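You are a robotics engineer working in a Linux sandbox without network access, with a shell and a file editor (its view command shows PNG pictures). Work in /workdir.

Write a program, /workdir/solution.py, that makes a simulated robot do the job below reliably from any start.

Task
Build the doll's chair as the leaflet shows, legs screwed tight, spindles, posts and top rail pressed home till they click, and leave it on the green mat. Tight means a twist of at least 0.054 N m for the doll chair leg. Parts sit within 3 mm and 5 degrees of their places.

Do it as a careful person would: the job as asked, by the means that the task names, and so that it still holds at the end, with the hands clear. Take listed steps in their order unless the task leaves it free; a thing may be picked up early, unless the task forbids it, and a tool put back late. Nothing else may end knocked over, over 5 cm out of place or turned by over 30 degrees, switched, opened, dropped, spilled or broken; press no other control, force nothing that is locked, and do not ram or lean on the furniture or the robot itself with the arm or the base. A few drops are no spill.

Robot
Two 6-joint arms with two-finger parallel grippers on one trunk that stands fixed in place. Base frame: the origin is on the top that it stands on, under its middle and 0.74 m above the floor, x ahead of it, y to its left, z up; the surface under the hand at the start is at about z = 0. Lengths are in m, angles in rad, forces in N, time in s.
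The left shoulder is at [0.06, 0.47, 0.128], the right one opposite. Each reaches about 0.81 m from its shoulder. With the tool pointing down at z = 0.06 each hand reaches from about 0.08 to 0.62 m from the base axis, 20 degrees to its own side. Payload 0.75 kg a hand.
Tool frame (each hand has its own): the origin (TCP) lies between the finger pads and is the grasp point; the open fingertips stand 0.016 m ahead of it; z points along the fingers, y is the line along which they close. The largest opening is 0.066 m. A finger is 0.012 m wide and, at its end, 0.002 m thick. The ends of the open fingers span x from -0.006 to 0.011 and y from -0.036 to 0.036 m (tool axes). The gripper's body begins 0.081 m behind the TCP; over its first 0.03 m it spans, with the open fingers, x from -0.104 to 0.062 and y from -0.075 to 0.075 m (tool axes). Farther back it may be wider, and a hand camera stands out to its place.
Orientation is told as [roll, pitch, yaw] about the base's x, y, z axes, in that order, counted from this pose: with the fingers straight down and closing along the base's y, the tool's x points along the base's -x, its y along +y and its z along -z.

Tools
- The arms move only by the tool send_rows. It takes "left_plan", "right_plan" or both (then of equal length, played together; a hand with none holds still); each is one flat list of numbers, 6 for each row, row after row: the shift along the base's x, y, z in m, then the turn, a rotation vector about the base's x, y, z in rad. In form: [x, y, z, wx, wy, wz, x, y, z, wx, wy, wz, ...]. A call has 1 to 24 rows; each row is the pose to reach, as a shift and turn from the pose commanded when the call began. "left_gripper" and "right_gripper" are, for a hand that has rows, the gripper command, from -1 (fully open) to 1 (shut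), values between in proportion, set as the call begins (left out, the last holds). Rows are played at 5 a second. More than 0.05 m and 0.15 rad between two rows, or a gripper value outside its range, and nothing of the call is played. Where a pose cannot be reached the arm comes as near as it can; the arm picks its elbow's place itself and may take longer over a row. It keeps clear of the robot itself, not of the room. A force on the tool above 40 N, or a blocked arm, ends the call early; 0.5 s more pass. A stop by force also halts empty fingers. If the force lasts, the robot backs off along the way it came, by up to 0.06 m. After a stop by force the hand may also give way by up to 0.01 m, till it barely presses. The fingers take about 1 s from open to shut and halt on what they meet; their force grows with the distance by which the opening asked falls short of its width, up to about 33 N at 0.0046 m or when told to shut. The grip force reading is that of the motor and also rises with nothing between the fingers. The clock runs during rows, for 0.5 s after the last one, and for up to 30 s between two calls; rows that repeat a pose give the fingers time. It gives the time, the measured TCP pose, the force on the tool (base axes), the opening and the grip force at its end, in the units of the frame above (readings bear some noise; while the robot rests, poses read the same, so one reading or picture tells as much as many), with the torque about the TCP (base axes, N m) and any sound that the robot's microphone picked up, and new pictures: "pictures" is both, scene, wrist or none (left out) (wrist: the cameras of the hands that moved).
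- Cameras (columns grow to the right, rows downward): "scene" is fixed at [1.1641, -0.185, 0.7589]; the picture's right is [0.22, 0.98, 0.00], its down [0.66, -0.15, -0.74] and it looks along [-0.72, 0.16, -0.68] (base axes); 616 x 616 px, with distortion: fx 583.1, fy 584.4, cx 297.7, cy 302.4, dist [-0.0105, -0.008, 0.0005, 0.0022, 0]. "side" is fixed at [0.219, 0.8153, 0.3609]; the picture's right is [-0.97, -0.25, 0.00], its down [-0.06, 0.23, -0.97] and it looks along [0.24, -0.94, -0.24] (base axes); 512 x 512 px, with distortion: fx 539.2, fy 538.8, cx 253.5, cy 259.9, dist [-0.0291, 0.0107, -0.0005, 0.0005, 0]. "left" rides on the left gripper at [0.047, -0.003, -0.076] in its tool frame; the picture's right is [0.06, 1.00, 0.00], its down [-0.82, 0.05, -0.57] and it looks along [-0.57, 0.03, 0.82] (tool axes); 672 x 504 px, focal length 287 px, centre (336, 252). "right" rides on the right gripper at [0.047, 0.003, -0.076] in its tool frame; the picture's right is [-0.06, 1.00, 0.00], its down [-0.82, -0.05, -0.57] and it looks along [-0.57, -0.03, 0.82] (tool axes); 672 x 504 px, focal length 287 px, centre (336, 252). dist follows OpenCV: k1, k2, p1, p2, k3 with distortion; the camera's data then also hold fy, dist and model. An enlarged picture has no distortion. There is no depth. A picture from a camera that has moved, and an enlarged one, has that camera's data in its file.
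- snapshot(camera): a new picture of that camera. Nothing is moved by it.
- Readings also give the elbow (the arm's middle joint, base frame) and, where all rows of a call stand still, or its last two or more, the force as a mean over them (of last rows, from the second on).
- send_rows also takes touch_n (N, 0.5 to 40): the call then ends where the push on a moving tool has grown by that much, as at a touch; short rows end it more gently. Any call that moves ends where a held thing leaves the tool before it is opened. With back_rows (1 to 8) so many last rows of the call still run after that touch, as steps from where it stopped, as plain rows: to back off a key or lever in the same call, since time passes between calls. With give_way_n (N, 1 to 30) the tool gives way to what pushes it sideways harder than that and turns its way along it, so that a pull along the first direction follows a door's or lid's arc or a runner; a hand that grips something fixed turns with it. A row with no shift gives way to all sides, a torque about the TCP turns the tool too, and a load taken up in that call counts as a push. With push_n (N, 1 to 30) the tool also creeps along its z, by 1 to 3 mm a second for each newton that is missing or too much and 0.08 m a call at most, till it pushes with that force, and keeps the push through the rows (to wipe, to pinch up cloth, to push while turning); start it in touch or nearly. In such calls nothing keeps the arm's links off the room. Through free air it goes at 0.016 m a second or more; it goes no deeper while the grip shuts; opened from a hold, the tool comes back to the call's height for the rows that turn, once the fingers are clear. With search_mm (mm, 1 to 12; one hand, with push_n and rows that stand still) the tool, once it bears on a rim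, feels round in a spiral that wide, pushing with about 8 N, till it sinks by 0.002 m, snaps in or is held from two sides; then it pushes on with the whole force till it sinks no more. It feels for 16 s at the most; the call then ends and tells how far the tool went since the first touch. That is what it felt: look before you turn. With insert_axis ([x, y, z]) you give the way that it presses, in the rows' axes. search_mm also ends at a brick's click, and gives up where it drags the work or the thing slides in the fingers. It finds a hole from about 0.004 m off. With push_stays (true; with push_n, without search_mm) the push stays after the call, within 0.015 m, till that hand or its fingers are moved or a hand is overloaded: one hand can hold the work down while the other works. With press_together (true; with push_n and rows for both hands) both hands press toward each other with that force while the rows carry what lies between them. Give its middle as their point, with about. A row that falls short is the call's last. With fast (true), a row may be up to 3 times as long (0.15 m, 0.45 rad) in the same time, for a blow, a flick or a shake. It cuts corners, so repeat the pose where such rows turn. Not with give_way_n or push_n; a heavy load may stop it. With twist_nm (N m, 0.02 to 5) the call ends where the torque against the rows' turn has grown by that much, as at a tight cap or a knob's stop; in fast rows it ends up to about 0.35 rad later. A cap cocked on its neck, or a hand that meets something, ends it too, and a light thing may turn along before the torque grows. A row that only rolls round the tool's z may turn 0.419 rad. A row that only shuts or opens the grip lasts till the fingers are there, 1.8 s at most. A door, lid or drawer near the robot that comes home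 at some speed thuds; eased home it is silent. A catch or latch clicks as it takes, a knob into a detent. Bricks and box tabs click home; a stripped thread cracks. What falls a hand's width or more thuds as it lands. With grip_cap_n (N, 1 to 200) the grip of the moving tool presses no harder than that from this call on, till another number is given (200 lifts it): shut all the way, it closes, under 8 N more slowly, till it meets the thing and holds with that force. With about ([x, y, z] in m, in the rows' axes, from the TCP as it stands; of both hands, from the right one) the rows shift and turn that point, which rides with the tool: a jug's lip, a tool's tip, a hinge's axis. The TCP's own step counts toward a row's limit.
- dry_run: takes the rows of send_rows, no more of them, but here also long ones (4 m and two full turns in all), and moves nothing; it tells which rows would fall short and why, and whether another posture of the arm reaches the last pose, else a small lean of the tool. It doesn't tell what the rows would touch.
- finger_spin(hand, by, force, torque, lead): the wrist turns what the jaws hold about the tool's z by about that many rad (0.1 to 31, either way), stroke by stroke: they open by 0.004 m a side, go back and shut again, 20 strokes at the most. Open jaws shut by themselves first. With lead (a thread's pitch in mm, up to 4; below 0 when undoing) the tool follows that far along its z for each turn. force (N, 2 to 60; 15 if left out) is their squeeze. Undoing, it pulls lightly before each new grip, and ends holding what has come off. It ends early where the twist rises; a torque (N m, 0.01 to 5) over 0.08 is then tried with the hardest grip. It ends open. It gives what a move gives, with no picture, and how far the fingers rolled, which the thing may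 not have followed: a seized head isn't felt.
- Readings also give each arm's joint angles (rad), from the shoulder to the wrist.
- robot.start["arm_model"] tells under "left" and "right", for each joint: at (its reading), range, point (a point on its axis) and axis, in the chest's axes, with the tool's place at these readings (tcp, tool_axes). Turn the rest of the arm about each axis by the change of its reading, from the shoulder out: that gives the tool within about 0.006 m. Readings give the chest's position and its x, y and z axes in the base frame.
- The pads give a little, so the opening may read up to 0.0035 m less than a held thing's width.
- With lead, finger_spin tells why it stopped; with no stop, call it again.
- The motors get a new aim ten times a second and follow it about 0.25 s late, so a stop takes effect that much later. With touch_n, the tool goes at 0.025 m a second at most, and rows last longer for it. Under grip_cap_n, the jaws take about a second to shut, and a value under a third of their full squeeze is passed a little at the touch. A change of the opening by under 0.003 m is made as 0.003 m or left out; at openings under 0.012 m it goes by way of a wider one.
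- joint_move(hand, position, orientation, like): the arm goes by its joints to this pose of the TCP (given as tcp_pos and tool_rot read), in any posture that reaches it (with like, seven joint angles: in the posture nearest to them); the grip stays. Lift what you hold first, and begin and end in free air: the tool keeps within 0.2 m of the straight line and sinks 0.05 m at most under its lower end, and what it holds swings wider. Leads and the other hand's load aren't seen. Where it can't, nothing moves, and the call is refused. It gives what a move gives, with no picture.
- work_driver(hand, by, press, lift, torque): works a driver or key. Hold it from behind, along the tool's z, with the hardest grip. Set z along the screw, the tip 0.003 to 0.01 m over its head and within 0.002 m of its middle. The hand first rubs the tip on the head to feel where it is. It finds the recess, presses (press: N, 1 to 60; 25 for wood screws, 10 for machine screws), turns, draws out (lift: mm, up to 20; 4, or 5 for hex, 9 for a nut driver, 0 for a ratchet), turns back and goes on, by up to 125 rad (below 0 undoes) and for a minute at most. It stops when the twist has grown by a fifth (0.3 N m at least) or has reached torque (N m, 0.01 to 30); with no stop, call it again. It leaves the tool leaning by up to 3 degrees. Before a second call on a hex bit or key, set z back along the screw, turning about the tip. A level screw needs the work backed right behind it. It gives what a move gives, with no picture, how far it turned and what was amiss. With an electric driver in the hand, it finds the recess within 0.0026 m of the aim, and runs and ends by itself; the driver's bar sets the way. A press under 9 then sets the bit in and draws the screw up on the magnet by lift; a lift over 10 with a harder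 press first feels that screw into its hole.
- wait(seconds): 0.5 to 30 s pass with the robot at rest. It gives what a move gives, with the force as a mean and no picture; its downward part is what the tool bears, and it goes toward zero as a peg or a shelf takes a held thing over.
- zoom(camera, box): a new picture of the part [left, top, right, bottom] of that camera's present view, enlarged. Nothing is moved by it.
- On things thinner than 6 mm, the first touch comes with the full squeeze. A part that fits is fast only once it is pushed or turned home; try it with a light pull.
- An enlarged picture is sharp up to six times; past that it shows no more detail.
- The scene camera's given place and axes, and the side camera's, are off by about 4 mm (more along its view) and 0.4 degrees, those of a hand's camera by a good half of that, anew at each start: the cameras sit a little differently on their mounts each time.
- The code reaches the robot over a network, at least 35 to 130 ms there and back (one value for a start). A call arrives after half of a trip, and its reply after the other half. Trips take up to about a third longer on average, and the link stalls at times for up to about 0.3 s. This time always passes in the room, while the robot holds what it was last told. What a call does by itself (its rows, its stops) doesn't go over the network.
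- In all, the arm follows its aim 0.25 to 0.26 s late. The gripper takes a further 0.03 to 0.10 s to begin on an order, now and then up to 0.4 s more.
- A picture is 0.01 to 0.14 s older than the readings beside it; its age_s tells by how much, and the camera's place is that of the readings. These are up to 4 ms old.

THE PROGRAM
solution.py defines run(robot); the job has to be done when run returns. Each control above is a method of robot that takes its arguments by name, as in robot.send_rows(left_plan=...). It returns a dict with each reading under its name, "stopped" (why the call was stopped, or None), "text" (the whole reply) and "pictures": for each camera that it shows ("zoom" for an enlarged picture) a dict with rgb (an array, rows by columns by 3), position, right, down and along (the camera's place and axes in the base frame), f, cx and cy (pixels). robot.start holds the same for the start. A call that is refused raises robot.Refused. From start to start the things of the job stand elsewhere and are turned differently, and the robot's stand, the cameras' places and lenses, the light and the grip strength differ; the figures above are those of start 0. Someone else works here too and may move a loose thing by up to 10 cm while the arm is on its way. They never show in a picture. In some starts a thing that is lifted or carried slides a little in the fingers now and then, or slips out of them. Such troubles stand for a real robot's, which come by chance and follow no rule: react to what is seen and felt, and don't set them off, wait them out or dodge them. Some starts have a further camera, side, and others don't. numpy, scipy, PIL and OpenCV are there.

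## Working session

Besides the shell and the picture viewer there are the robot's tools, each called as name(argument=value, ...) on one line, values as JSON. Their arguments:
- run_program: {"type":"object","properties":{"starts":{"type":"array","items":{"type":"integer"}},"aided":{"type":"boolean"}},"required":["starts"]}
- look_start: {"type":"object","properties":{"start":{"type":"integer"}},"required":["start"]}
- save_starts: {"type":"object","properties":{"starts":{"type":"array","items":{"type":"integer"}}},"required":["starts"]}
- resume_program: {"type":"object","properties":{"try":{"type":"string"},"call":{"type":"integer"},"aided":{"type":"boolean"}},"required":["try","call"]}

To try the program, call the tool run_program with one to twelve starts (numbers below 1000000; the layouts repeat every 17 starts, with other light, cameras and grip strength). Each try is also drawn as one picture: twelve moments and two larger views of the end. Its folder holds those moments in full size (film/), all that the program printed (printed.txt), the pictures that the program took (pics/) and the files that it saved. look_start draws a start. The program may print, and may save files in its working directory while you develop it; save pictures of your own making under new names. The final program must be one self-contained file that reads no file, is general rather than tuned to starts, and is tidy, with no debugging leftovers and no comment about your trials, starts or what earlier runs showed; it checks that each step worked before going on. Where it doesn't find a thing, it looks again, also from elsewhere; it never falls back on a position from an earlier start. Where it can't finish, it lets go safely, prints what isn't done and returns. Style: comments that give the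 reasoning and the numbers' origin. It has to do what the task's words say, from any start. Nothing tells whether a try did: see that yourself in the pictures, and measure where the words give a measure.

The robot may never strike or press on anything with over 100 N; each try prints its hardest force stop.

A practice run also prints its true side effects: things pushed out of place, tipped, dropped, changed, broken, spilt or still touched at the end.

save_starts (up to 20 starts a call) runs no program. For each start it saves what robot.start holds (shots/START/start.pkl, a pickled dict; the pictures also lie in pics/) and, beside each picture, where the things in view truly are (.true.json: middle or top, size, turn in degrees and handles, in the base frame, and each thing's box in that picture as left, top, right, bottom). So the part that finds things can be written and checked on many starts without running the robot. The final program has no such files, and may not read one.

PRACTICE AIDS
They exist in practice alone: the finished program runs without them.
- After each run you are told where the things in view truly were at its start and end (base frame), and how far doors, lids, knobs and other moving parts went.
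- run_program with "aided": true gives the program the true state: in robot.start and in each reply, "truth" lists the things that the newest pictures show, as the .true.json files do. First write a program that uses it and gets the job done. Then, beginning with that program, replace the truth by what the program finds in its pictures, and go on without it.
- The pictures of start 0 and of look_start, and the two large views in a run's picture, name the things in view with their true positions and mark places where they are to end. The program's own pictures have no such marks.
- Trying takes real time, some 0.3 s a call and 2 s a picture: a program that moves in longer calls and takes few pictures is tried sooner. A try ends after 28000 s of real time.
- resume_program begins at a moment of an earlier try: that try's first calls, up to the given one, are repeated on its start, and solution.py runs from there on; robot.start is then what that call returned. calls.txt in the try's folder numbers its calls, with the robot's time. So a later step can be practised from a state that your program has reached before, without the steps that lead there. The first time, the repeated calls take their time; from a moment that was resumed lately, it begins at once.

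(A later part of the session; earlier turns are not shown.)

```bash
cd /workdir; cat src/d_view.py src/e_fit.py src/f_parts.py src/g_survey.py
```

```text
# ---------------------------------------------------------------- pictures

def camera_pose(data):
    u, _, vt = np.linalg.svd(np.array([data["right"], data["down"], data["along"]], float).T)
    return pose(data["position"], u @ vt)


class FixedCamera:
    SPREAD = np.r_[0.004, 0.004, 0.008, [0.007] * 3]  # of its place and axes, as given

    def __init__(self, start, name):
        self.name, self.given = name, camera_pose(start["pictures"][name])
        self.correct(np.zeros(6))
        self.lens = Picture(start["pictures"][name], self)

    def correct(self, errors):
        self.errors = errors

    def stance(self, given):
        return None

    def camera(self, q=None):
        return self.given @ stepped(np.eye(4), self.errors)


class Picture:
    def __init__(self, data, owner):
        self.rgb = np.asarray(data["rgb"])[..., :3].astype(np.float32)
        self.owner, self.stance = owner, owner.stance(camera_pose(data))
        self.T = owner.camera(self.stance)
        self.focal = np.array([data["f"], data.get("fy", data["f"])])
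        self.centre = np.array([data["cx"], data["cy"]]) - 0.5  # array indices count from a pixel's middle
        self.dist = np.array(data.get("dist", np.zeros(5)), float)
        self.size = np.array(self.rgb.shape[1::-1])
        self.blockers = np.zeros((0, 4))  # balls of the arms, which hide what is behind them

    def shade(self):
        """Logarithm of the colours: an edge then reads alike in light and in shadow."""
        return np.log(cv2.GaussianBlur(self.rgb, (0, 0), 1.0) + 40)

    @property
    def eye(self):
        return self.T[:3, 3]

    def placed(self, T):
        """The same picture with its camera at another pose."""
        other = copy.copy(self)
        other.T = T
        return other

    def distort(self, flat):
        k1, k2, p1, p2, k3 = self.dist
        x, y = flat[..., 0], flat[..., 1]
        r = np.minimum(x * x + y * y, 1.5)
        gain = 1 + r * (k1 + r * (k2 + r * k3))
        return np.stack([x * gain + 2 * p1 * x * y + p2 * (r + 2 * x * x),
                         y * gain + 2 * p2 * x * y + p1 * (r + 2 * y * y)], axis=-1)

    def project(self, points):
        seen = apply(inv(self.T), points)
        flat = seen[..., :2] / np.maximum(seen[..., 2:], 1e-4)
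        return (self.distort(flat) if self.dist.any() else flat) * self.focal + self.centre

    def rays(self, pixels):
        flat = wanted = (np.asarray(pixels, float) - self.centre) / self.focal
        for _ in range(4):
            flat = flat + wanted - self.distort(flat)
        return unit(np.concatenate([flat, np.ones_like(flat[..., :1])], axis=-1)) @ self.T[:3, :3].T

    def at_height(self, pixels, z):
        rays = self.rays(pixels)
        return self.eye + rays * ((z - self.eye[2]) / rays[..., 2:])

    def inside(self, pixels, margin=2):
        return np.all((pixels > margin) & (pixels < self.size - 1 - margin), axis=-1)

    def pixel(self, point):
        """Width of a pixel at that point."""
        return apply(inv(self.T), point)[..., 2] / self.focal[0]


def sample(image, pixels):
    pixels = np.asarray(pixels, np.float32)
    flat = pixels.reshape(pixels.shape[0], -1, 2)
    found = cv2.remap(image, flat, None, cv2.INTER_LINEAR, borderMode=cv2.BORDER_REPLICATE)
    return found.reshape(pixels.shape[:-1] + image.shape[2:])


def peaks(score, least, apart):
    """Row and column of local maxima, the best first."""
    top = cv2.dilate(score, np.ones((2 * apart + 1,) * 2, np.uint8))
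    found = np.argwhere((score >= top) & (score > least))
    return found[np.argsort(-score[tuple(found.T)])]


def find_discs(picture, plane, extent, radius):
    """Middles of round patches that are lighter and warmer than the dark paint around them, on the
    xy plane of a pose. The picture is first redrawn as seen square to that plane."""
    warm = picture.rgb @ np.float32([1, 1, -0.9])
    warm = np.log(cv2.GaussianBlur(np.maximum(warm, 0), (0, 0), 0.8) + 25)
    cell = radius / 10
    ticks = np.arange(-extent, extent, cell)
    grid = np.stack([*np.meshgrid(ticks, ticks), np.zeros((len(ticks),) * 2)], axis=-1)
    flat = cv2.GaussianBlur(sample(warm, picture.project(apply(plane, grid))), (0, 0), 0.8)
    slope = np.stack(np.gradient(flat)[::-1], axis=-1)
    slope /= np.linalg.norm(slope, axis=-1, keepdims=True) + 0.02
    offsets = np.stack(np.meshgrid(*[np.arange(-14.0, 15)] * 2), axis=-1)
    rim = np.exp(-0.5 * (np.linalg.norm(offsets, axis=-1) - 10) ** 2)
    kernel = -unit(offsets) * (rim / rim.sum())[..., None]
    score = sum(cv2.filter2D(slope[..., i], -1, kernel[..., i]) for i in (0, 1))
    spokes = np.array([level(a) for a in np.linspace(0, 2 * np.pi, 48, endpoint=False)])
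    along = radius * np.linspace(0.78, 1.3, 27)
    found = []
    for row, column in peaks(score, 0.3, 12)[:16]:
        middle = grid[row, column]
        for _ in range(2):
            pixels = picture.project(apply(plane, middle + spokes[:, None] * along[:, None]))
            fall = np.maximum(-np.diff(sample(np.exp(warm), pixels), axis=1), 0)
            fall = np.maximum(fall - 0.5 * fall.max(1, keepdims=True), 0) + 1e-9
            edge = fall @ (along[1:] + along[:-1]) / 2 / fall.sum(1)
            # Until the camera is calibrated the redrawn disc is an ellipse.
            terms = np.c_[spokes[:, :2], np.ones(48), spokes[:, 0] * spokes[:, 1], spokes[:, 0] ** 2 - 0.5]
            weight = np.ones(48)
            for _ in range(6):
                fit = np.linalg.lstsq(terms * weight[:, None], edge * weight, rcond=None)[0]
                miss = np.abs(edge - terms @ fit) / max(0.02 * radius, 0.3 * picture.pixel(plane[:3, 3]))
                weight = 1 / (1 + miss ** 2)
            middle = middle + np.r_[fit[:2], 0]
        if np.mean(miss < 1.5) > 0.7 and picture.inside(pixels).all():
            found.append(apply(plane, middle))
    return np.reshape(found, (-1, 3))


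# ---------------------------------------------------------------- outline fitting
# A shape is a list of convex solids, each its corner points and its tone (-1 dark, 1 light).

def outline(picture, solids, blockers, count=220):
    """Points on the visible outline of solids, their outward normals in the picture and tones."""
    hulls = []
    for corners, _ in solids:
        pixels = picture.project(corners)
        order = cv2.convexHull(pixels.astype(np.float32), returnPoints=False)[:, 0]
        sides = np.roll(pixels[order], -1, axis=0) - pixels[order]
        hulls.append((corners[order], pixels[order], unit(sides[:, ::-1] * [1, -1]), np.linalg.norm(sides, axis=1)))
    spacing = max(sum(hull[3].sum() for hull in hulls) / count, 2.0)
    depths = [norm(corners.mean(0) - picture.eye) for corners, _ in solids]
    found = []
    for i, (corners, _, normals, lengths) in enumerate(hulls):
        run = np.r_[0, np.cumsum(lengths)]
        at = np.arange(spacing / 2, run[-1], spacing)
        side = np.searchsorted(run, at) - 1
        share = ((at - run[side]) / lengths[side])[:, None]
        points = corners[side] * (1 - share) + np.roll(corners, -1, axis=0)[side] * share
        pixels = picture.project(points)
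        seen = picture.inside(pixels)
        for j, (_, rim, outward, _) in enumerate(hulls):
            if j != i and (solids[j][1] == solids[i][1] or depths[j] < depths[i]):
                seen &= (((pixels + normals[side])[:, None] - rim) * outward).sum(-1).max(1) > 0
        found.append(np.c_[points, normals[side], np.full(len(at), solids[i][1])][seen])
    found = np.vstack(found)
    found = found[in_sight(picture.eye, found[:, :3], blockers)]
    return found[:, :3], found[:, 3:5], found[:, 5]


def in_sight(eye, points, blockers):
    """Which points no ball (rows of x, y, z, radius) hides from the eye."""
    centres, radii = blockers[:, :3] - eye, blockers[:, 3]
    outside = np.linalg.norm(centres, axis=1) > radii + 0.004  # a hand's camera sits inside its own ball
    centres, radii = centres[outside], radii[outside]
    along = np.clip(unit(points - eye) @ centres.T, 0, np.linalg.norm(points - eye, axis=1)[:, None])
    square = (centres * centres).sum(1) - 2 * along * (unit(points - eye) @ centres.T) + along ** 2
    return np.all(square > radii ** 2, axis=1)


def edges_across(picture, pixels, normals, tones, reach, keep=5):
    """Offsets (pixels) and strengths (0 to 1) of the clearest edges along each normal."""
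    steps = np.arange(-reach - 1.0, reach + 2)
    shade = sample(picture.shade, pixels[:, None] + normals[:, None] * steps[:, None])
    slope = shade[:, 2:] - shade[:, :-2]
    size = np.linalg.norm(slope, axis=2) / np.sqrt(3)
    before, here, after = size[:, :-2], size[:, 1:-1], size[:, 2:]
    # A dark part is mostly darker than its ground, but gloss can turn that round.
    expected = slope[:, 1:-1].sum(2) * tones[:, None] < 0
    strength = (here >= before) * (here > after) * here ** 2 / (here ** 2 + 0.1 ** 2) * np.where(expected, 1, 0.4)
    offsets = steps[2:-2] + np.clip(0.5 * (after - before) / np.maximum(2 * here - before - after, 1e-6), -1, 1)
    best = np.argsort(-strength, axis=1)[:, :keep]
    return np.take_along_axis(offsets, best, 1), np.take_along_axis(strength, best, 1)


def freedoms(T, shifts=(), spins=(), about=None):
    """Columns of shift and turn by which a pose may be off: one standard deviation each."""
    lever = T[:3, 3] - (T[:3, 3] if about is None else about)
    return np.array([np.r_[s, 0, 0, 0] for s in shifts] + [np.r_[np.cross(w, lever), w] for w in spins]).T


def fit_shape(shape, T, free, pictures):
    """The pose near T at which the shape's outline lies best on the edges of the pictures, and for
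    each picture the share of the outline that found an edge."""
    draw, x = np.random.default_rng(0), np.zeros(free.shape[1])
    for stage in range(3):
        now = stepped(T, free @ x)
        solids, parts = [(apply(now, corners), tone) for corners, tone in shape], []
        for index, picture in enumerate(pictures):
            points, normals, tones = outline(picture, solids, picture.blockers)
            if len(points) < 12:
                continue
            pixels = picture.project(points)
            moves = free[:3].T[:, None] + np.cross(free[3:].T[:, None], points - now[:3, 3])
            slopes = ((picture.project(points + 0.01 * moves) - pixels) * normals).sum(-1).T * 100
            spread = np.linalg.norm(slopes, axis=1).max()
            reach = int(6 + (2.5, 0.4, 0)[stage] * spread)
            parts.append((slopes, *edges_across(picture, pixels, normals, tones, reach),
                          np.full(len(points), max(1.5, (0.3, 0.08, 0)[stage] * spread)), np.full(len(points), index)))
        if not parts:
            return T, np.zeros(len(pictures))
        slopes, offsets, strengths, widths, source = (np.concatenate(column) for column in zip(*parts))

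        def support(trials, width):
            gaps = offsets - ((trials - x) @ slopes.T)[..., None]
            return strengths * np.exp(-0.5 * (gaps / width[:, None]) ** 2)

        def best(trials, width, count):
            score = support(trials, width).max(-1).sum(-1) - 0.5 * (trials ** 2).sum(1)
            return trials[np.argsort(-score)[:count]]

        trials = x + (1.1, 0.15, 0)[stage] * draw.normal(size=((900, 100, 1)[stage], len(x)))
        trials = best(np.vstack([x, trials]), widths, 14)
        for share in np.linspace(0, 1, 10):
            width = widths ** (1 - share) * 0.8 ** share
            weights = support(trials, width)
            weights *= weights == weights.max(-1, keepdims=True)
            weights /= width[:, None] ** 2
            normal = np.einsum("ni,tn,nj->tij", slopes, weights.sum(-1), slopes, optimize=True) + np.eye(len(x))
            trials = x + np.linalg.solve(normal, ((weights * offsets).sum(-1) @ slopes - x)[..., None])[..., 0]
        trials = best(trials, np.full(len(widths), 1.2), 1)
        hits = support(trials, np.full(len(widths), 2.0))[0].max(-1)
        x = trials[0]
    return stepped(T, free @ x), np.array([hits[source == i].sum() / max((source == i).sum(), 1) for i in range(len(pictures))])


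# ---------------------------------------------------------------- the parts
# All sizes were measured in calibrated close-ups of the kit.

MAT_TOP = 0.005
SEAT_SIZE = np.array([0.1632, 0.139, 0.022])
# Seat frame: origin in its middle, y to the back, z up when the chair stands.
INSERTS = np.array([[0.058, -0.048, -0.011], [-0.058, -0.048, -0.011], [0.052, 0.04, -0.011], [-0.052, 0.04, -0.011]])
INSERT_RADIUS = 0.007
HOLES = np.array([[0.1186 * np.sin(a), 0.1186 * np.cos(a) - 0.063, 0.011] for a in np.linspace(-0.58, 0.58, 7)])
HOLE_RADIUS = 0.005
ARC_RADIUS, ARC_ANGLE = 0.1186, 0.637  # the rail's middle line: its radius and half its angle
FLIPPED = rot(EX * np.pi)


def ring(radius, z, count=20):
    return np.array([radius * level(a) + z * EZ for a in np.linspace(0, 2 * np.pi, count, endpoint=False)])


def lathed(profile, tone):
    """A convex solid from pairs of height and radius in mm."""
    return np.vstack([ring(radius, z) for z, radius in profile]) / 1000, tone


class Part:
    """A thing with a pose: on the table, or riding with a parent (an arm or the seat)."""
    name, shape, beads = "", [], np.zeros((0, 4))

    def __init__(self, T):
        self.parent, self.local = None, T

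    @property
    def T(self):
        return self.local if self.parent is None else self.parent.T @ self.local

    @T.setter
    def T(self, T):
        self.local = T if self.parent is None else inv(self.parent.T) @ T

    def attach(self, parent):
        T, self.parent = self.T, parent
        self.T = T

    def rides_with(self, other):
        return self is other or self.parent is other or isinstance(self.parent, Part) and self.parent.parent is other

    def balls(self, T=None):
        return np.c_[apply(self.T if T is None else T, self.beads[:, :3]), self.beads[:, 3]]

    def corners(self):
        return apply(self.T, np.vstack([corners for corners, _ in self.shape]))

    def obstacle(self):
        return balls(self.balls())


class Rod(Part):
    """Frame: origin at the tip that goes into the seat, z along it."""
    length = shank = girth = width = 0.0  # whole length, of the tip, greatest radius, width in the grip

    @property
    def ends(self):
        return apply(self.T, [[0, 0, 0], [0, 0, self.length]])

    def obstacle(self):
        a, b = apply(self.T, [[0, 0, self.girth], [0, 0, self.length - self.girth / 2]])
        return capsule(a, b, self.girth)


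class Leg(Rod):
    name, length, shank, girth, width = "leg", 0.132, 0.007, 0.0105, 0.0165
    shape = [lathed([(7, 9.7), (29, 10.5), (131.5, 8.3)], -1)]
    beads = beads((0, 0, 0.01), (0, 0, 0.124), 0.0105, 9)


TOP_TENON = lathed([(116, 3), (120.5, 3), (124, 1.2)], 1)


class Spindle(Rod):
    name, length, shank, girth, width = "spindle", 0.124, 0.008, 0.0054, 0.0083
    shape = [lathed([(8, 4.8), (48, 5.4), (116, 4.0)], -1), TOP_TENON, lathed([(0, 2.3), (1.5, 3.5), (8, 3.5)], 1)]
    beads = beads((0, 0, 0.005), (0, 0, 0.119), 0.0055, 15)


class Post(Rod):
    name, length, shank, girth, width = "post", 0.124, 0.008, 0.0074, 0.012
    shape = [lathed([(8, 6.6), (48, 7.4), (116, 6.0)], -1), TOP_TENON, lathed([(0, 3.3), (1.5, 4.5), (8, 4.5)], 1)]
    beads = beads((0, 0, 0.007), (0, 0, 0.117), 0.0075, 12)


def seat_rim(z, inset=0.0):
    """The seat's outline: corners rounded by 42 mm at the back and 20 mm at the front."""
    half, points = SEAT_SIZE[:2] / 2, []
    for k, (signs, radius) in enumerate((((1, 1), 0.042), ((-1, 1), 0.042), ((-1, -1), 0.02), ((1, -1), 0.02))):
        middle = np.r_[(half - radius) * signs, z]
        points += [middle + (radius - inset) * level(a) for a in (k + np.linspace(0, 1, 9)) * np.pi / 2]
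    return np.array(points)


class Seat(Part):
    name, width = "seat", SEAT_SIZE[2]
    shape = [(np.vstack([seat_rim(-0.011, 0.0015), seat_rim(-0.0095), seat_rim(0.0095), seat_rim(0.011, 0.0015)]), -1)]
    beads = np.vstack([beads((-x, y, 0), (x, y, 0), 0.012, 8)
                       for x, y in zip([0.068, 0.071, 0.071, 0.071, 0.071, 0.068, 0.05], np.linspace(-0.059, 0.059, 7))])

    def obstacle(self):
        return block(self.T, SEAT_SIZE)


def on_arc(angle):
    return ARC_RADIUS * np.array([np.sin(angle), np.cos(angle) - 1, 0])


def rail_piece(*angles):
    pillar, tone = lathed([(-15, 8.2), (13, 8.2), (15, 6.2)], -1)
    return np.vstack([pillar + on_arc(angle) for angle in angles]), tone


class Rail(Part):
    """Frame: origin half way up at the top of its arc, which bulges toward y."""
    name, width, height = "rail", 0.0164, 0.03
    shape = [rail_piece(a, a + ARC_ANGLE / 4) for a in np.arange(-4, 4) * ARC_ANGLE / 4]
    beads = np.array([np.r_[on_arc(a) + EZ * z, 0.009] for a in np.linspace(-ARC_ANGLE, ARC_ANGLE, 15) for z in (-0.007, 0.007)])


class Tray(Part):
    """Frame: origin under its middle; the rack stands toward -y."""
    name, width, half, floor, height = "tray", 0.005, np.array([0.125, 0.145]), 0.006, 0.016

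    def obstacle(self):
        back = inv(self.T)

        def distance(p):
            p = apply(back, p)
            outside = (np.abs(p[..., :2]) - self.half).max(-1)
            rim = np.maximum(np.abs(outside + self.width / 2) - self.width / 2, p[..., 2] - self.height)
            return np.minimum(rim, np.maximum(outside, p[..., 2] - self.floor))
        return distance


# ---------------------------------------------------------------- calibration

def upturned_seat(x, y, yaw):
    return pose([x, y, MAT_TOP + SEAT_SIZE[2] / 2], rot(EZ * yaw) @ FLIPPED)


def flat_place(T):
    return np.array([T[0, 3], T[1, 3], heading(T[:3, 0])])


def pair_up(expected, found, slip, tolerance):
    """Index pairs of expected and found points that agree after one common shift up to slip."""
    best = (0.0, np.zeros(0, int), np.zeros(0, int))
    for shift in (found[None] - expected[:, None]).reshape(-1, 3):
        gaps = np.linalg.norm((expected + shift)[:, None] - found, axis=2)
        near = np.flatnonzero(gaps.min(1) < tolerance)
        score = len(near) - gaps.min(1)[near].mean() / tolerance / 2 - norm(shift) / slip / 2
        if norm(shift) < slip and score > best[0]:
            best = (score, near, gaps.argmin(1)[near])
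    return best[1:]


class Survey:
    """Fits the errors of both arms and all cameras to sightings of the seat's brass inserts."""

    def __init__(self, owners):
        self.owners, self.sightings, self.places = owners, [], []

    def add(self, picture, points, pixels):
        """Points of the seat frame were seen at these pixels, with the seat at its latest place."""
        where = apply(upturned_seat(*self.places[-1]), points)
        # A pose reading errs by 0.15 mm and 0.5 mrad, for all points of a picture alike.
        noise = 0.15 ** 2 * np.eye(pixels.size)
        if picture.stance is not None:
            for step in np.diag([0.00015] * 3 + [0.0005] * 3):
                change = (picture.placed(stepped(picture.T, step)).project(where) - picture.project(where)).ravel()
                noise += np.outer(change, change)
        whiten = np.linalg.inv(np.linalg.cholesky(noise))
        self.sightings.append((picture, points, pixels, whiten, len(self.places) - 1))

    def misses(self):
        seats = [upturned_seat(*place) for place in self.places]
        return [whiten @ (p.placed(p.owner.camera(p.stance)).project(apply(seats[k], points)) - pixels).ravel()
                for p, points, pixels, whiten, k in self.sightings]

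    def solve(self, rounds):
        cuts = np.cumsum([len(owner.SPREAD) for owner in self.owners])

        def residuals(x):
            *errors, places = np.split(x, cuts)
            for owner, part in zip(self.owners, errors):
                owner.correct(part * owner.SPREAD)
            self.places = list(places.reshape(-1, 3) * 0.01)
            miss = np.concatenate(self.misses())
            return np.r_[miss / (1 + (miss / 3) ** 2) ** 0.25, x[:cuts[-1]]]

        x = np.concatenate([owner.errors / owner.SPREAD for owner in self.owners] + [np.ravel(self.places) / 0.01])
        residuals(least_squares(residuals, x, max_nfev=rounds, x_scale=100.0).x)
```

```bash
cd /workdir; cat src/i_cell.py src/j_skills.py
```

```text
# ---------------------------------------------------------------- the work cell

PARKED = np.array([0, -0.3, 1.7, 0, 1.2, 0])


class Cell:
    """The arms, the cameras and what is known about the things on the table."""

    def __init__(self, robot):
        self.robot, self.parts, self.fixtures = robot, [], []
        self.left, self.right = Arm(self, "left"), Arm(self, "right")
        self.scene = FixedCamera(robot.start, "scene")
        self.survey = Survey([self.left, self.right, self.scene])
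        self.draw = np.random.default_rng(1)
        self.seat = self.mat = None

    def call(self, name, **arguments):
        reply = getattr(self.robot, name)(**arguments)
        self.left.read(reply)
        self.right.read(reply)
        return reply

    def other(self, arm):
        return self.left if arm is self.right else self.right

    def things(self, arm, but=()):
        """What the arm must keep off, apart from the other arm."""
        return self.fixtures + [part.obstacle() for part in self.parts if not part.rides_with(arm) and part not in but]

    def obstacles(self, arm, but=()):
        return self.things(arm, but) + [balls(self.other(arm).balls())]

    def blockers(self, but=()):
        """Balls of all that may hide the parts named from a camera."""
        arms = [np.column_stack(arm.body(arm.q, np.vstack([PALM, finger_balls(arm.opening)]))) for arm in (self.left, self.right)]
        return np.vstack(arms + [part.balls() for part in self.parts if part not in but])

    def look(self, owner, points=None, margin=0.01):
        """A new picture, enlarged on the points if there are any."""
        if points is None:
            return Picture(self.call("snapshot", camera=owner.name)["pictures"][owner.name], owner)
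        view, points = owner.lens.placed(owner.camera()), np.reshape(points, (-1, 3))
        pixels = view.project(points)
        low, high = np.clip([pixels.min(0), pixels.max(0)], 0, view.size)
        share = np.max((high - low + 2 * margin / abs(view.pixel(points.mean(0)))) / view.size)
        span = view.size * np.clip(share, 1 / 6, 0.95)  # sharp up to six times
        corner = np.clip((low + high - span) / 2, 0, view.size - span)
        box = [int(round(v)) for v in (*corner, *(corner + span))]
        return Picture(self.call("zoom", camera=owner.name, box=box)["pictures"]["zoom"], owner)

    def travel(self, arm, q, margin=0.03, **options):
        if q is None:
            raise Trouble(f"the {arm.name} arm cannot reach that far")
        arm.follow(arm.spaced(arm.route(arm.q, q, self.obstacles(arm), margin)), **options)

    def park(self, arm):
        self.travel(arm, PARKED)

    def viewpoints(self, arm, points, ranges, dips, count, obstacles):
        """Random free postures whose camera has the points in its picture, clear of its own fingers,
        from a range of distances and of angles below the level."""
        middle, hand, found = points.mean(0), arm.hand_balls, []
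        fingers = finger_balls(arm.opening) + [0, 0, 0, 0.003]
        for _ in range(60 * count):
            axes = tool_axes(heading(middle - arm.shoulder) + self.draw.uniform(-1.2, 1.2),
                             self.draw.uniform(max(1.1 - dips[1], 0), 1.7 - dips[0]), self.draw.uniform(-3, 3))
            sight = axes @ unit([self.draw.uniform(-0.6, -0.15), self.draw.uniform(-0.25, 0.25), 1])
            T = pose(middle - sight * self.draw.uniform(*ranges) - axes @ arm.mount[:3, 3], axes)
            q = arm.posture(T) if dips[0] < np.arcsin(-sight[2]) < dips[1] else None
            if q is None or q[4] < 0.35 or abs(q[3]) > 1.6:
                continue
            view = arm.lens.placed(T @ arm.mount)
            if (view.inside(view.project(points), 20).all() and in_sight(arm.mount[:3, 3], apply(inv(T), points), fingers).all()
                    and arm.clearance(q, obstacles, hand) > 0.04):
                found.append(q)
                if len(found) == count:
                    break
        return found

    def calibrate(self, arm, count=10):
        """Look at the inserts from postures that differ as much as they can."""
        choice = self.viewpoints(arm, apply(self.seat.T, INSERTS), (0.2, 0.36), (0.55, 1.6), 80, self.obstacles(arm))
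        chosen = [min(choice, key=lambda q: abs(q[5]) + abs(q[3]))]
        while len(chosen) < count:
            chosen.append(max(choice, key=lambda q: min(norm((q - c) * [3, 3, 2, 1.5, 1.5, 0.5]) for c in chosen)))
        seen = 0
        for q in sorted(chosen, key=lambda q: q[5]):
            self.travel(arm, q, 0.04)
            inserts = apply(self.seat.T, INSERTS)
            picture = self.look(arm, inserts, 0.025 if seen else 0.05)
            found = find_discs(picture, pose(inserts.mean(0)), 0.14, INSERT_RADIUS)
            mine, theirs = pair_up(inserts, found, 0.045, 0.015)
            if len(mine) >= 3:
                seen += 1
                self.survey.add(picture, INSERTS[mine], picture.project(found[theirs]))
                if seen in (1, 3):
                    self.survey.solve(6)
                    self.seat.T = upturned_seat(*self.survey.places[-1])
        self.survey.solve(20)
        self.seat.T = upturned_seat(*self.survey.places[-1])
        return seen

    def watch(self, arm, points, but, busy):
        """Bring the arm's camera to where it sees the points past all but the parts named, and is clear
        of the balls busy. Best is a near view at a right angle to the scene camera's."""
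        middle, obstacles = points.mean(0), self.obstacles(arm) + [balls(busy)]
        worker = self.other(arm)
        blockers = np.vstack([busy[:len(worker.body(worker.q, PALM)[1])]] + [part.balls() for part in self.parts if part not in but])
        across = unit(middle - self.scene.camera()[:3, 3])

        def worth(q):
            eye = arm.camera(q)[:3, 3]
            return (3 * in_sight(eye, points, blockers + [0, 0, 0, 0.003]).mean() - abs(unit(middle - eye) @ across)
                    - 2 * norm(middle - eye) - 0.12 * norm(q - arm.q))

        choice = self.viewpoints(arm, points, (0.2, 0.38), (0.2, 0.9), 40, obstacles)
        if not choice:
            raise Trouble(f"the {arm.name} camera finds no view")
        self.travel(arm, max(choice, key=worth))

    def fit(self, parts, T, free, pictures):
        """The pose near T of the first of the parts, with the others riding on it, and its quality."""
        back, blockers = inv(parts[0].T), self.blockers(parts)
        shape = [(apply(back @ part.T, corners), tone) for part in parts for corners, tone in part.shape]
        for picture in pictures:
            picture.blockers = blockers
        return fit_shape(shape, T, free, pictures)

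    @property
    def work(self):
        """The seat and all that has been fitted to it."""
        return [self.seat] + [part for part in self.parts if part.parent is self.seat]

    def place_work(self, pictures, about=None):
        """Find the work's place on the table anew by its outline, and finer by its open holes. It may
        have swung round a point."""
        seat, best = self.seat, (0.0,)
        for spread, swing in [(0.003, 0), (0.008, 0)] + [(0.008, a) for a in (0.2, -0.2, 0.4, -0.4, 0.6, 0.8)]:
            T = turned(seat.T, EZ * swing, seat.T[:3, 3] if about is None else about)
            T, quality = self.fit(self.work, T, freedoms(T, [EX * spread, EY * spread], [EZ * 10 * spread]), pictures)
            best = max(best, (quality.mean(), T), key=lambda b: b[0])
            if best[0] > 0.5:
                break
        self.note("work", mm(difference(best[-1], seat.T)), round(best[0], 2), swing)
        if best[0] < 0.38:
            return False
        T = best[1]
        if abs(T[2, 2]) < 0.9:
            seat.T = T
            return True
        marks, radius = (HOLES, HOLE_RADIUS) if T[2, 2] > 0 else (INSERTS, INSERT_RADIUS)
        marks, slopes, misses = apply(T, marks), [np.eye(3) * [0.2, 0.2, 0.02]], [np.zeros(3)]
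        for picture in pictures:
            weight = 1 / np.hypot(1, picture.pixel(marks[0]) / 0.0004)
            for disc in find_discs(picture, pose(marks.mean(0)), 0.1, radius):
                mark = min(marks, key=lambda m: norm(m - disc))
                if norm(mark - disc) < 0.003:
                    slopes.append(weight * np.c_[np.eye(2), np.cross(EZ, mark - T[:3, 3])[:2]])
                    misses.append(weight * (disc - mark)[:2])
        x, y, yaw = np.linalg.lstsq(np.vstack(slopes), np.concatenate(misses), rcond=None)[0]
        self.note("discs", len(slopes) - 1, mm([x, y, yaw]))
        seat.T = stepped(T, np.array([x, y, 0, 0, 0, yaw]))
        return True

    def place_held(self, arm, part, pictures, spread=1.0):
        """Find how a part sits in the fingers: it can slide along the pads and swing about their normal."""
        x, y, z = arm.T[:3, :3].T * spread
        T, quality = self.fit([part], part.T, freedoms(part.T, [x * 0.003, y * 0.001 / spread, z * 0.003],
                                              [x * 0.015, y * 0.06, z * 0.015], arm.T[:3, 3]), pictures)
        self.note("held", mm(difference(T, part.T)), quality.round(2))
        if np.sort(quality)[-2] < 0.3:
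            return False
        part.T = T
        return True


# ---------------------------------------------------------------- handling

BACK = pose([0, 0, -0.05])  # a grip is approached and left along the fingers
HOVER = 0.035


def spin(angle):
    return pose(axes=rot(EZ * angle))


def rod_grip(height, tilt, depth=0.0):
    """Tool pose in a rod's frame; the rod passes at that height, depth ahead of the TCP."""
    axes = tool_axes(0, tilt)
    return pose(EZ * height - axes[:, 2] * depth, axes)


class Hands(Cell):
    """Skills that need one arm to work and the other to watch or hold."""

    def best_spin(self, arm, T, grip, obstacles, opening, angles):
        """Rating and tool pose of the best turn of a grip about the z axis of a part at T."""
        def rating(G):
            return arm.rate([G @ BACK, G, shifted(G, EZ * HOVER)], obstacles, opening)
        options = [T @ spin(angle) @ grip for angle in angles]
        ratings = [rating(G) for G in options]
        return max(ratings), options[int(np.argmax(ratings))]

    def plan_grip(self, arm, part, goal, grips, angles):
        """Rating and tool pose in which to take a part so that it can be put at the goal. Grips are
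        tool poses in the part's frame, each with its merit."""
        obstacles, best = self.things(arm, [part]), (0.0, None)
        for grip, merit in sorted(grips, key=lambda g: -g[1]):
            if merit <= best[0]:
                break
            pick, G = self.best_spin(arm, part.T, grip, obstacles, part.width + 0.02, angles)
            if pick * merit > best[0]:
                place, _ = self.best_spin(arm, goal, grip, obstacles, part.width + 0.004, angles)
                best = max(best, (min(pick, place) * merit, G), key=lambda b: b[0])
                self.note("grip", round(merit, 2), round(pick, 2), round(place, 2))
        return best

    def pick(self, arm, part, G, force):
        """Take a part in the tool pose G, after a last look from close by."""
        grip = inv(part.T) @ G
        self.travel(arm, arm.posture(G @ BACK), **arm.jaws(part.width + 0.02))
        pictures = [self.look(owner, part.corners(), 0.025) for owner in (arm, self.scene)]
        T, quality = self.fit([part], part.T, freedoms(part.T, [EX * 0.006, EY * 0.006, EZ * 0.001], [EX * 0.005, EY * 0.005]), pictures)
        self.note("pick", mm(difference(T, part.T)), quality.round(2))
        self.keep("pick", pictures, [part], T)
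        if quality.mean() < 0.4:
            raise Trouble(f"the {part.name} is not where it was")
        part.T = T
        arm.glide(T @ grip, 0.008)
        arm.settle(T @ grip, tolerance=0.001, tries=4)
        arm.relax()
        arm.grip(0, force, 6)
        self.note("opening", arm.opening)
        if abs(arm.opening - part.width) > 0.004:
            raise Trouble(f"the fingers missed the {part.name}")
        part.attach(arm)
        arm.glide(shifted(arm.T, EZ * HOVER), 0.006)

    def carried_to(self, arm, part, T):
        """The tool pose that puts a held rod at T with the least turn."""
        now = part.T
        G = turned(arm.T, between(now[:3, 2], T[:3, 2]), now[:3, 3])
        return shifted(G, T[:3, 3] - now[:3, 3])

    def offer(self, arm, part, mouth, angles):
        """Hold a part over its place (mouth: its pose in the seat's frame as it first touches) and
        measure both with the scene camera and the other hand's."""
        helper, T = self.other(arm), self.seat.T @ mouth
        rating, G = self.best_spin(arm, T, inv(part.local), self.things(arm), part.width + 0.004, angles)
        if rating <= 0:
            raise Trouble(f"no room to fit the {part.name}")
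        q = arm.posture(shifted(G, EZ * HOVER))
        points = T[:3, 3] + np.outer([0, HOVER, HOVER + 0.03, HOVER + 0.06, HOVER + 0.09], EZ)
        self.watch(helper, points, [part, self.seat], arm.balls(q))
        self.travel(arm, q)
        arm.settle(shifted(G, EZ * HOVER), tolerance=0.002, tries=2)
        self.inspect(arm, part)

    def inspect(self, arm, part):
        both = np.vstack([part.corners(), self.seat.corners()])
        pictures = [self.look(owner, both) for owner in (self.scene, self.other(arm))]
        if not self.place_work(pictures):
            raise Trouble("the seat is not where it was")
        pictures.append(self.look(arm, part.corners()))
        found = any(self.place_held(arm, part, pictures, spread) for spread in (1, 4))
        self.keep("inspect", pictures, [part] + self.work)
        if not found:
            raise Trouble(f"the {part.name} is not in the fingers")

    def enter(self, arm, rod, mouth, depth):
        """Lower a held rod until its tip has sunk that far into its hole."""
        for _ in range(3):
            T = self.seat.T @ mouth
            G, tip = self.carried_to(arm, rod, T), rod.local[:3, 3]
            arm.glide(shifted(G, EZ * 0.008))
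            arm.settle(shifted(G, EZ * 0.008), tip, 0.001, 3)
            miss = arm.settle(shifted(G, EZ * 0.003), tip)
            arm.glide(shifted(G, -EZ * (depth + 0.003)), 0.002, free=False)
            sunk = T[2, 3] - rod.T[2, 3]
            self.note("enter", mm([miss, sunk]), mm(rod.T[:3, 3] - T[:3, 3]))
            if sunk > 0.55 * depth:
                self.inspect(arm, rod)
                off = apply(inv(self.seat.T @ mouth), rod.T[:3, 3])
                self.note("entered", mm(off))
                if norm(off[:2]) < 0.003 and off[2] < -0.4 * depth:
                    return
            arm.glide(shifted(G, EZ * 0.02))
            self.inspect(arm, rod)
        raise Trouble(f"the {rod.name} does not go into its hole")

    def release(self, arm, part, play, back=BACK):
        """Open the fingers by some play and draw them off."""
        arm.grip(arm.opening + play)
        arm.glide(arm.T @ back, 0.007)

    def plan_hold(self, arm, spots, busy):
        """Rating, spot and tool pose of the best way to press on the seat with the fingertips, at one of
        some spots with their merit, keeping clear of the balls busy."""
        obstacles, best = self.things(arm, [self.seat]) + [balls(busy)], (0.0, None, None)
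        for spot, merit in sorted(spots, key=lambda s: -s[1]):
            for aside in (0, 0.3, -0.3, 0.6, -0.6, 0.9, -0.9):
                for tilt, roll in itertools.product((0.4, 0.6, 0.8, 1.0), (0, np.pi)):
                    worth = merit * (1 - 0.1 * abs(aside))
                    axes = tool_axes(heading(spot - arm.shoulder) + aside, tilt, roll)
                    G = pose(spot - axes @ [-0.006 if roll else 0.008, 0, FINGERTIP], axes)  # the tip's lowest corner
                    if worth > best[0]:
                        best = max(best, (worth * arm.rate([shifted(G, EZ * 0.03), G], obstacles, 0.014), spot, G), key=lambda b: b[0])
        return best

    def hold_down(self, arm, spots, busy, force):
        rating, spot, G = self.plan_hold(arm, spots, busy)
        if G is None:
            raise Trouble("no room to hold the seat")
        self.note("hold", round(rating, 2), mm(spot))
        self.travel(arm, arm.posture(shifted(G, EZ * 0.03)), 0.02, **arm.jaws(0.014))
        arm.glide(shifted(G, EZ * 0.008))
        arm.settle(shifted(G, EZ * 0.004), tolerance=0.002, tries=3)
        arm.glide(G, 0.002, free=False)
        arm.command([arm.aim + share * arm.lean(spot, -EZ * force) for share in (0.3, 0.6, 1)])
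        self.note("held down", mm(difference(arm.T, G)[:3]))
        if arm.T[2, 3] < G[2, 3] - 0.005:
            raise Trouble("the fingertips missed the seat")

    def let_up(self, arm):
        arm.glide(shifted(arm.T, EZ * 0.03), 0.008)
```

```bash
cd /workdir; cat src/j_work.py src/k_job.py
```

```text
# ---------------------------------------------------------------- moving the work

LEG_GRIP = 0.106  # above the stud's tip
STOOL_HEIGHT = SEAT_SIZE[2] + Leg.length - Leg.shank
WIDE_BACK = pose([0, 0, -0.07])
Move = collections.namedtuple("Move", "rating arm grip part path")  # the grip is a tool pose in the seat's frame


class Mover(Hands):
    """Carries the seat with all that is fitted to it. It is lifted: sliding it round takes more twist
    than a grip on a leg can give."""

    def leg_grips(self):
        """The fingers close along the line to the seat's middle, so that its weight bears on the pads and
        not on their friction."""
        return [(leg.local @ spin(heading(inv(leg.local)[:3, 3]) + angle) @ rod_grip(LEG_GRIP, tilt), leg, 1 - abs(tilt))
                for tilt in (0, 0.3, -0.3) for leg in self.work if isinstance(leg, Leg) for angle in (np.pi / 2, -np.pi / 2)]

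    def edge_grips(self):
        """The fingers lie 45 mm deep on the seat's faces and point at its middle."""
        ways = [level(angle) for angle in np.radians(np.arange(0, 360, 15))]
        return [(pose(out * ((seat_rim(0) @ out).max() - 0.03), np.c_[np.cross(out, face), face, -out]), self.seat, 1)
                for out in ways for face in (EZ, -EZ)]

    def hops(self, goal, around):
        """Paths of the seat, 25 mm clear of the mat, to over a goal, each with a rating of its room."""
        start, back = self.seat.T, inv(self.seat.T)
        load = np.vstack([part.balls(back @ part.T) for part in self.work])
        step = difference(goal, start)
        for whole_turn in (0, 2 * np.pi)[:1 + (norm(step[3:]) > 2.5)]:
            path, room = [], 1.0
            for share in np.linspace(0, 1, 13):
                T = stepped(start, share * (step - whole_turn * np.r_[0, 0, 0, unit(step[3:])]))
                path.append(shifted(T, EZ * max(MAT_TOP + 0.025 - np.min(apply(T, load[:, :3])[:, 2] - load[:, 3]), 0)))
                room = min(room, *((distance(apply(path[-1], load[:, :3])) - load[:, 3]).min() / 0.02 for distance in around))
            yield path + [goal], room

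    def plan_move(self, arms, grips, goals, least=0.0):
        """The best way to bring the seat to one of the goals (poses with their merit), or None."""
        best, hops = None, {}
        for arm in arms:
            around = self.things(arm, self.work)
            for grip, part, firm in grips:
                G, opening = self.seat.T @ grip, part.width + 0.028
                first = arm.rate([G @ WIDE_BACK, G], self.things(arm, [part]), opening)
                for index, (goal, worth) in sorted(enumerate(goals), key=lambda g: -g[1][1]):
                    merit = firm * worth
                    if first * merit <= least:
                        break
                    ends = min(first, arm.rate([goal @ grip, goal @ grip @ WIDE_BACK], around, opening))
                    if ends * merit <= least:
                        continue
                    hops[index] = hops.get(index) or list(self.hops(goal, around))
                    for path, room in hops[index]:
                        rating = merit * min(ends, room, arm.rate([G] + [T @ grip for T in path], around, part.width))
                        if rating > least:
                            least, best = rating, Move(rating, arm, grip, part, path)
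        return best

    def stand_by(self, move):
        """Bring the other arm to watch while one makes a move."""
        back = inv(self.seat.T)
        work = [part.balls(T @ back @ part.T) for part in self.work for T in move.path]
        hand = [move.arm.balls(move.arm.posture(T @ move.grip)) for T in move.path[::-1] + [self.seat.T]]
        self.watch(self.other(move.arm), apply(move.path[-1], INSERTS), self.work, np.vstack(hand + work))

    def look_at_work(self):
        """Pictures of the work from the scene camera and from the hands that have it in view."""
        corners = np.vstack([part.corners() for part in self.work])
        arms = [arm for arm in (self.left, self.right) if arm.lens.inside(arm.lens.placed(arm.camera()).project(corners)).mean() > 0.5]
        pictures = [self.look(owner, corners, 0.03) for owner in [self.scene] + arms]
        self.keep("work", pictures, self.work)
        return pictures

    def take_work(self, move):
        arm, seat = move.arm, self.seat
        self.travel(arm, arm.posture(seat.T @ move.grip @ WIDE_BACK), 0.02, **arm.jaws(move.part.width + 0.028))
        pictures = self.look_at_work()
        if seat.parent is None:
            found = self.place_work(pictures)
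        else:
            T, quality = self.fit(self.work, seat.T, freedoms(seat.T, np.eye(3) * 0.005, np.eye(3) * 0.04), pictures)
            self.note("aloft", mm(difference(T, seat.T)), quality.round(2), self.true(seat))
            seat.T, found = T, quality.mean() > 0.38
            self.keep("aloft", pictures, self.work)
        if not found:
            raise Trouble("the seat is not where it was")
        arm.glide(seat.T @ move.grip, 0.008)
        arm.settle(seat.T @ move.grip, tolerance=0.001, tries=4)
        arm.relax()
        arm.grip(0, 200, 6)
        self.note("taken", arm.opening, mm(difference(arm.T, seat.T @ move.grip)))
        if abs(arm.opening - move.part.width) > 0.004:
            raise Trouble(f"the fingers missed the {move.part.name}")
        seat.attach(arm)
        arm.unloaded = arm.bias.copy()

    def leave_work(self, move):
        move.arm.bias = move.arm.unloaded  # what it has learnt since is the sag under the load
        move.arm.relax()
        self.release(move.arm, move.part, 0.028, WIDE_BACK)

    def carry_work(self, move):
        arm, grip = move.arm, inv(self.seat.local)
        arm.glide(move.path[0] @ grip, 0.004)
        arm.glide([T @ grip for T in move.path[1:-1]], 0.012)
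        self.note("carried", arm.opening, mm(difference(arm.T, move.path[-2] @ grip)), mm(self.seat.T[:3, 3]), self.true(self.seat))
        if abs(arm.opening - move.part.width) > 0.004:
            raise Trouble("the work slipped out of the fingers")

    def set_down(self, move):
        arm, seat = move.arm, self.seat
        arm.glide(shifted(move.path[-1] @ inv(seat.local), -EZ * 0.002), 0.003, free=False)
        seat.parent, seat.local = None, move.path[-1]
        self.leave_work(move)
        if not self.place_work(self.look_at_work(), arm.T[:3, 3]):
            raise Trouble("the seat is not where it should be")


# ---------------------------------------------------------------- the job

ROUND = np.radians(np.arange(0, 360, 10))
LEG_GRIPS = [(rod_grip(height, tilt, depth), merit - 0.1 * tilt) for tilt in np.arange(0.4, 1.35, 0.15)
             for height, depth, merit in ((0.114, 0.002, 1), (0.122, 0.007, 0.7))]  # the second reaches farther


def leg_place(insert, depth):
    """Pose of a leg in the seat's frame with its stud that deep in an insert."""
    return pose(insert + EZ * depth, FLIPPED)


class Job(Mover):

    def over_leg(self, arm, T):
        """Posture for a grip from straight above on a leg at T, the wrist rolled back, or None."""
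        return arm.posture(pose(apply(T, EZ * LEG_GRIP), tool_axes(heading(T[:3, 3] - arm.shoulder), roll=-2.4)))

    def fit_leg(self, leg, insert):
        arm = self.right
        mouth = leg_place(insert, 0)
        _, G = self.plan_grip(arm, leg, self.seat.T @ mouth, LEG_GRIPS, ROUND)
        if G is None:
            raise Trouble("no grip on the leg")
        self.pick(arm, leg, G, 25)
        self.offer(arm, leg, mouth, ROUND)
        self.enter(arm, leg, mouth, 0.004)
        leg.parent, leg.local = self.seat, leg_place(insert, 0.004)
        self.release(arm, leg, 0.016)

    def screw(self, leg, insert):
        arm, helper = self.right, self.left
        G = arm.forward(self.over_leg(arm, leg.T))
        self.travel(arm, arm.posture(shifted(G, EZ * 0.05)), 0.02, **arm.jaws(0.036))
        sweep = np.vstack([np.column_stack(arm.body(np.r_[arm.posture(G)[:5], roll], arm.hand_balls)) for roll in np.linspace(-2.9, 2.9, 14)])
        spots = [(spot, min(norm(spot - leg.T[:3, 3]) / 0.1, 1)) for spot in apply(self.seat.T, THUMB_SPOTS)]
        self.hold_down(helper, spots, sweep, 10)
        pictures = [self.look(owner, self.seat.corners(), 0.03) for owner in (self.scene, arm)]
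        self.place_work(pictures)
        self.keep("screw", pictures, self.work)
        G = arm.forward(self.over_leg(arm, leg.T))
        arm.glide(G, 0.008)
        self.wind(arm, G[:3, 3])
        self.note("wound", mm(difference(arm.T, G)[:3]), self.true(leg))
        leg.local = leg_place(insert, leg.shank)
        arm.grip(0.034)
        self.let_up(helper)
        arm.glide(arm.T @ BACK, 0.01)

    def wind(self, arm, spot):
        """Turn a leg in, with the TCP at that spot, until it resists. Held with 18 N it slips at about
        0.2 N m, which is well over what is asked and spares the thread. The seat shifts a little as the
        leg turns; shut fingers tell where it is along one line, so each grip is at right angles to the
        last."""
        def felt():
            return spot + arm.T[:3, 1] * ((arm.T[:3, 3] - spot) @ arm.T[:3, 1])

        resisted = False
        for _ in range(12):
            arm.settle(pose(spot, rot(between(arm.T[:3, 2], -EZ)) @ arm.T[:3, :3]), tolerance=0.001, tries=4)
            arm.relax()
            arm.grip(0, 18, 6)
            width, spot = arm.opening, felt()
            if abs(width - Leg.width) > 0.005:
                raise Trouble("the leg is not between the fingers")
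            if resisted:
                twists = []
                for _ in range(4):
                    arm.roll(0.035)
                    twists.append(-arm.twist)
                self.note("prove", np.round(twists, 2), arm.opening)
                if np.mean(twists[1:]) > 0.12:  # the joint's own friction reads as 0.03 N m
                    return
            resisted, log = False, []
            while not resisted and arm.aim[5] < 2.3:
                arm.roll(0.39)
                resisted = -arm.twist > 0.11 or arm.opening < width - 0.0015
                log.append(-arm.twist)
            spot = felt()
            self.note("wind", np.round(log, 2), width, arm.opening, mm(arm.T[:3, 3]), mm(spot))
            arm.grip(0.034, rows=3)
            arm.roll(-np.pi * next(half for half in (1.5, 0.5, -0.5) if arm.aim[5] - half * np.pi > -2.85))
        raise Trouble("the leg does not get tight")

    def draw_tray(self):
        """The leaflet stands under the right upper arm, which comes down on it when it stretches for the
        farthest leg. So the tray is taken by its rim and drawn 3 cm nearer, well within what may be."""
        arm, tray, options = self.right, self.tray, []
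        pull = -0.034 * level(heading(tray.T[:3, 3] - arm.shoulder))
        rim = tray.half - tray.width / 2
        spots = [(x, rim[1], 0) for x in np.arange(0.03, 0.1, 0.01)] + [(rim[0], y, np.pi / 2) for y in np.arange(0.075, 0.12, 0.01)]
        for x, y, angle in spots:
            for half_turn in (0, np.pi):
                G = tray.T @ pose([x, y, tray.floor + 0.003 + FINGERTIP], tool_axes(angle + half_turn))
                lever = abs(np.cross(G[:3, 3] - tray.T[:3, 3], unit(pull))[2])  # would swing the tray
                rating = min(arm.rate([G @ BACK, G], self.things(arm, [tray]), 0.026),
                             arm.rate([G, shifted(G, pull)], self.fixtures, 0.026))
                options.append((rating * (1 - 6 * lever), G))
        rating, G = max(options, key=lambda option: option[0])
        self.note("tray", round(rating, 2), mm(apply(inv(tray.T), G[:3, 3])))
        if rating <= 0:
            raise Trouble("no grip on the tray")
        self.travel(arm, arm.posture(G @ BACK), 0.02, **arm.jaws(0.026))
        arm.glide(shifted(G, EZ * 0.012))
        arm.settle(shifted(G, EZ * 0.006), tolerance=0.002, tries=3)
        arm.glide(shifted(G, -EZ * 0.005), 0.002, free=False)  # till a fingertip rests on the tray's floor
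        arm.relax()
        arm.grip(0, 20, 6)
        if abs(arm.opening - tray.width) > 0.003:
            raise Trouble("the fingers missed the tray's rim")
        self.note("rim", arm.opening, mm(difference(arm.T, G)[:3]))
        before = arm.T[:3, 3]
        arm.glide(shifted(G, pull), 0.003, free=False)
        tray.T = shifted(tray.T, (arm.T[:3, 3] - before) * [1, 1, 0])
        self.note("drawn", mm(arm.T[:3, 3] - before), self.true(tray))
        self.release(arm, tray, 0.012)

    def ease(self, T, insert):
        """From 1 down to 0 as an insert of a seat at T turns away from the right shoulder. Farther round,
        a hand that points straight down cannot reach it, or the left hand finds no room beside it."""
        off = heading(T[:3, :3] @ insert) - heading(self.right.shoulder - T[:3, 3]) - 0.1
        return float(np.clip(1 - (wrap(off) / 1.15) ** 2, 0.01, 1))

    def loose(self, kind, arm):
        """Parts of a kind that are not fitted yet, the nearest to the arm first."""
        found = [part for part in self.parts if isinstance(part, kind) and part.parent is not self.seat]
        return sorted(found, key=lambda part: norm(part.T[:3, 3] - arm.shoulder))

    def fit_legs(self):
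        arm, free = self.right, list(INSERTS)
        far = self.loose(Leg, arm)[-1]
        if max(self.best_spin(arm, far.T, grip, self.fixtures, 0.03, ROUND)[0] * merit for grip, merit in LEG_GRIPS) < 0.3:
            self.draw_tray()
        while free:
            def best(T):
                return max(self.ease(T, insert) for insert in free)
            for _ in range(3):
                if len(free) < 4 and best(self.seat.T) < 0.6:
                    self.turn_seat(best)
            insert = free.pop(int(np.argmax([self.ease(self.seat.T, insert) for insert in free])))
            leg = self.loose(Leg, arm)[0]
            self.fit_leg(leg, insert)
            self.screw(leg, insert)

    def turn_seat(self, merit):
        """Turn the upturned seat to a pose of greater merit."""
        poses = [(upturned_seat(*self.mat[:2, 3], heading(self.seat.T[:3, 0]) + turn), turn) for turn in wrap(ROUND)]
        move = self.plan_move([self.right], self.leg_grips(), [(T, merit(T) * (1 - 0.03 * abs(turn))) for T, turn in poses])
        if move is None:
            raise Trouble("no way to turn the seat")
        self.stand_by(move)
        self.take_work(move)
        self.carry_work(move)
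        self.set_down(move)

    def standing(self):
        """Poses in which the chair may stand on the mat, with their merit."""
        return [(pose([*self.mat[:2, 3], MAT_TOP + STOOL_HEIGHT - SEAT_SIZE[2] / 2], rot(EZ * (np.pi / 2 + off))), 1 - 0.3 * abs(off))
                for off in np.radians([0, -15, 15])]

    def stand_up(self):
        """No one grip can turn the stool over, as the hand would end inside the table. So the right hand
        holds it up by a leg, and the left takes it by the seat's edge and rolls it over."""
        seat, now, best = self.seat, self.seat.T, (0.0,)
        nearer = -level(heading(self.mat[:3, 3] - self.right.shoulder))
        poses = [shifted(upturned_seat(*self.mat[:2, 3], yaw), nearer * shift + EZ * height)
                 for yaw in np.radians(np.arange(0, 360, 15)) for shift in (0, 0.03, 0.06) for height in (0.1, 0.13)]
        lifts = [self.plan_move([self.right], self.leg_grips(), [(T, 1)]) for T in poses]
        for lift in sorted(filter(None, lifts), key=lambda move: -move.rating):
            seat.T = lift.path[-1]
            roll = lift.rating > best[0] and self.plan_move([self.left], self.edge_grips(), self.standing(), best[0])
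            if roll:
                best = (min(lift.rating, roll.rating), lift, roll)
        seat.T = now
        self.note("flip", round(best[0], 2))
        if len(best) == 1:
            raise Trouble("no way to turn the stool over")
        _, lift, roll = best
        self.stand_by(lift)
        self.take_work(lift)
        self.carry_work(lift)
        self.take_work(roll)
        self.leave_work(lift)
        self.park(self.right)
        self.carry_work(roll)
        self.set_down(roll)


THUMB_SPOTS = np.array([(x, y, -0.011) for x, y in ((0, -0.055), (0.028, -0.055), (-0.028, -0.055), (0, 0.055), (0.022, 0.055), (-0.022, 0.055),
                                                    (0.066, 0), (-0.066, 0), (0.066, -0.015), (-0.066, -0.015), (0, 0))])
```

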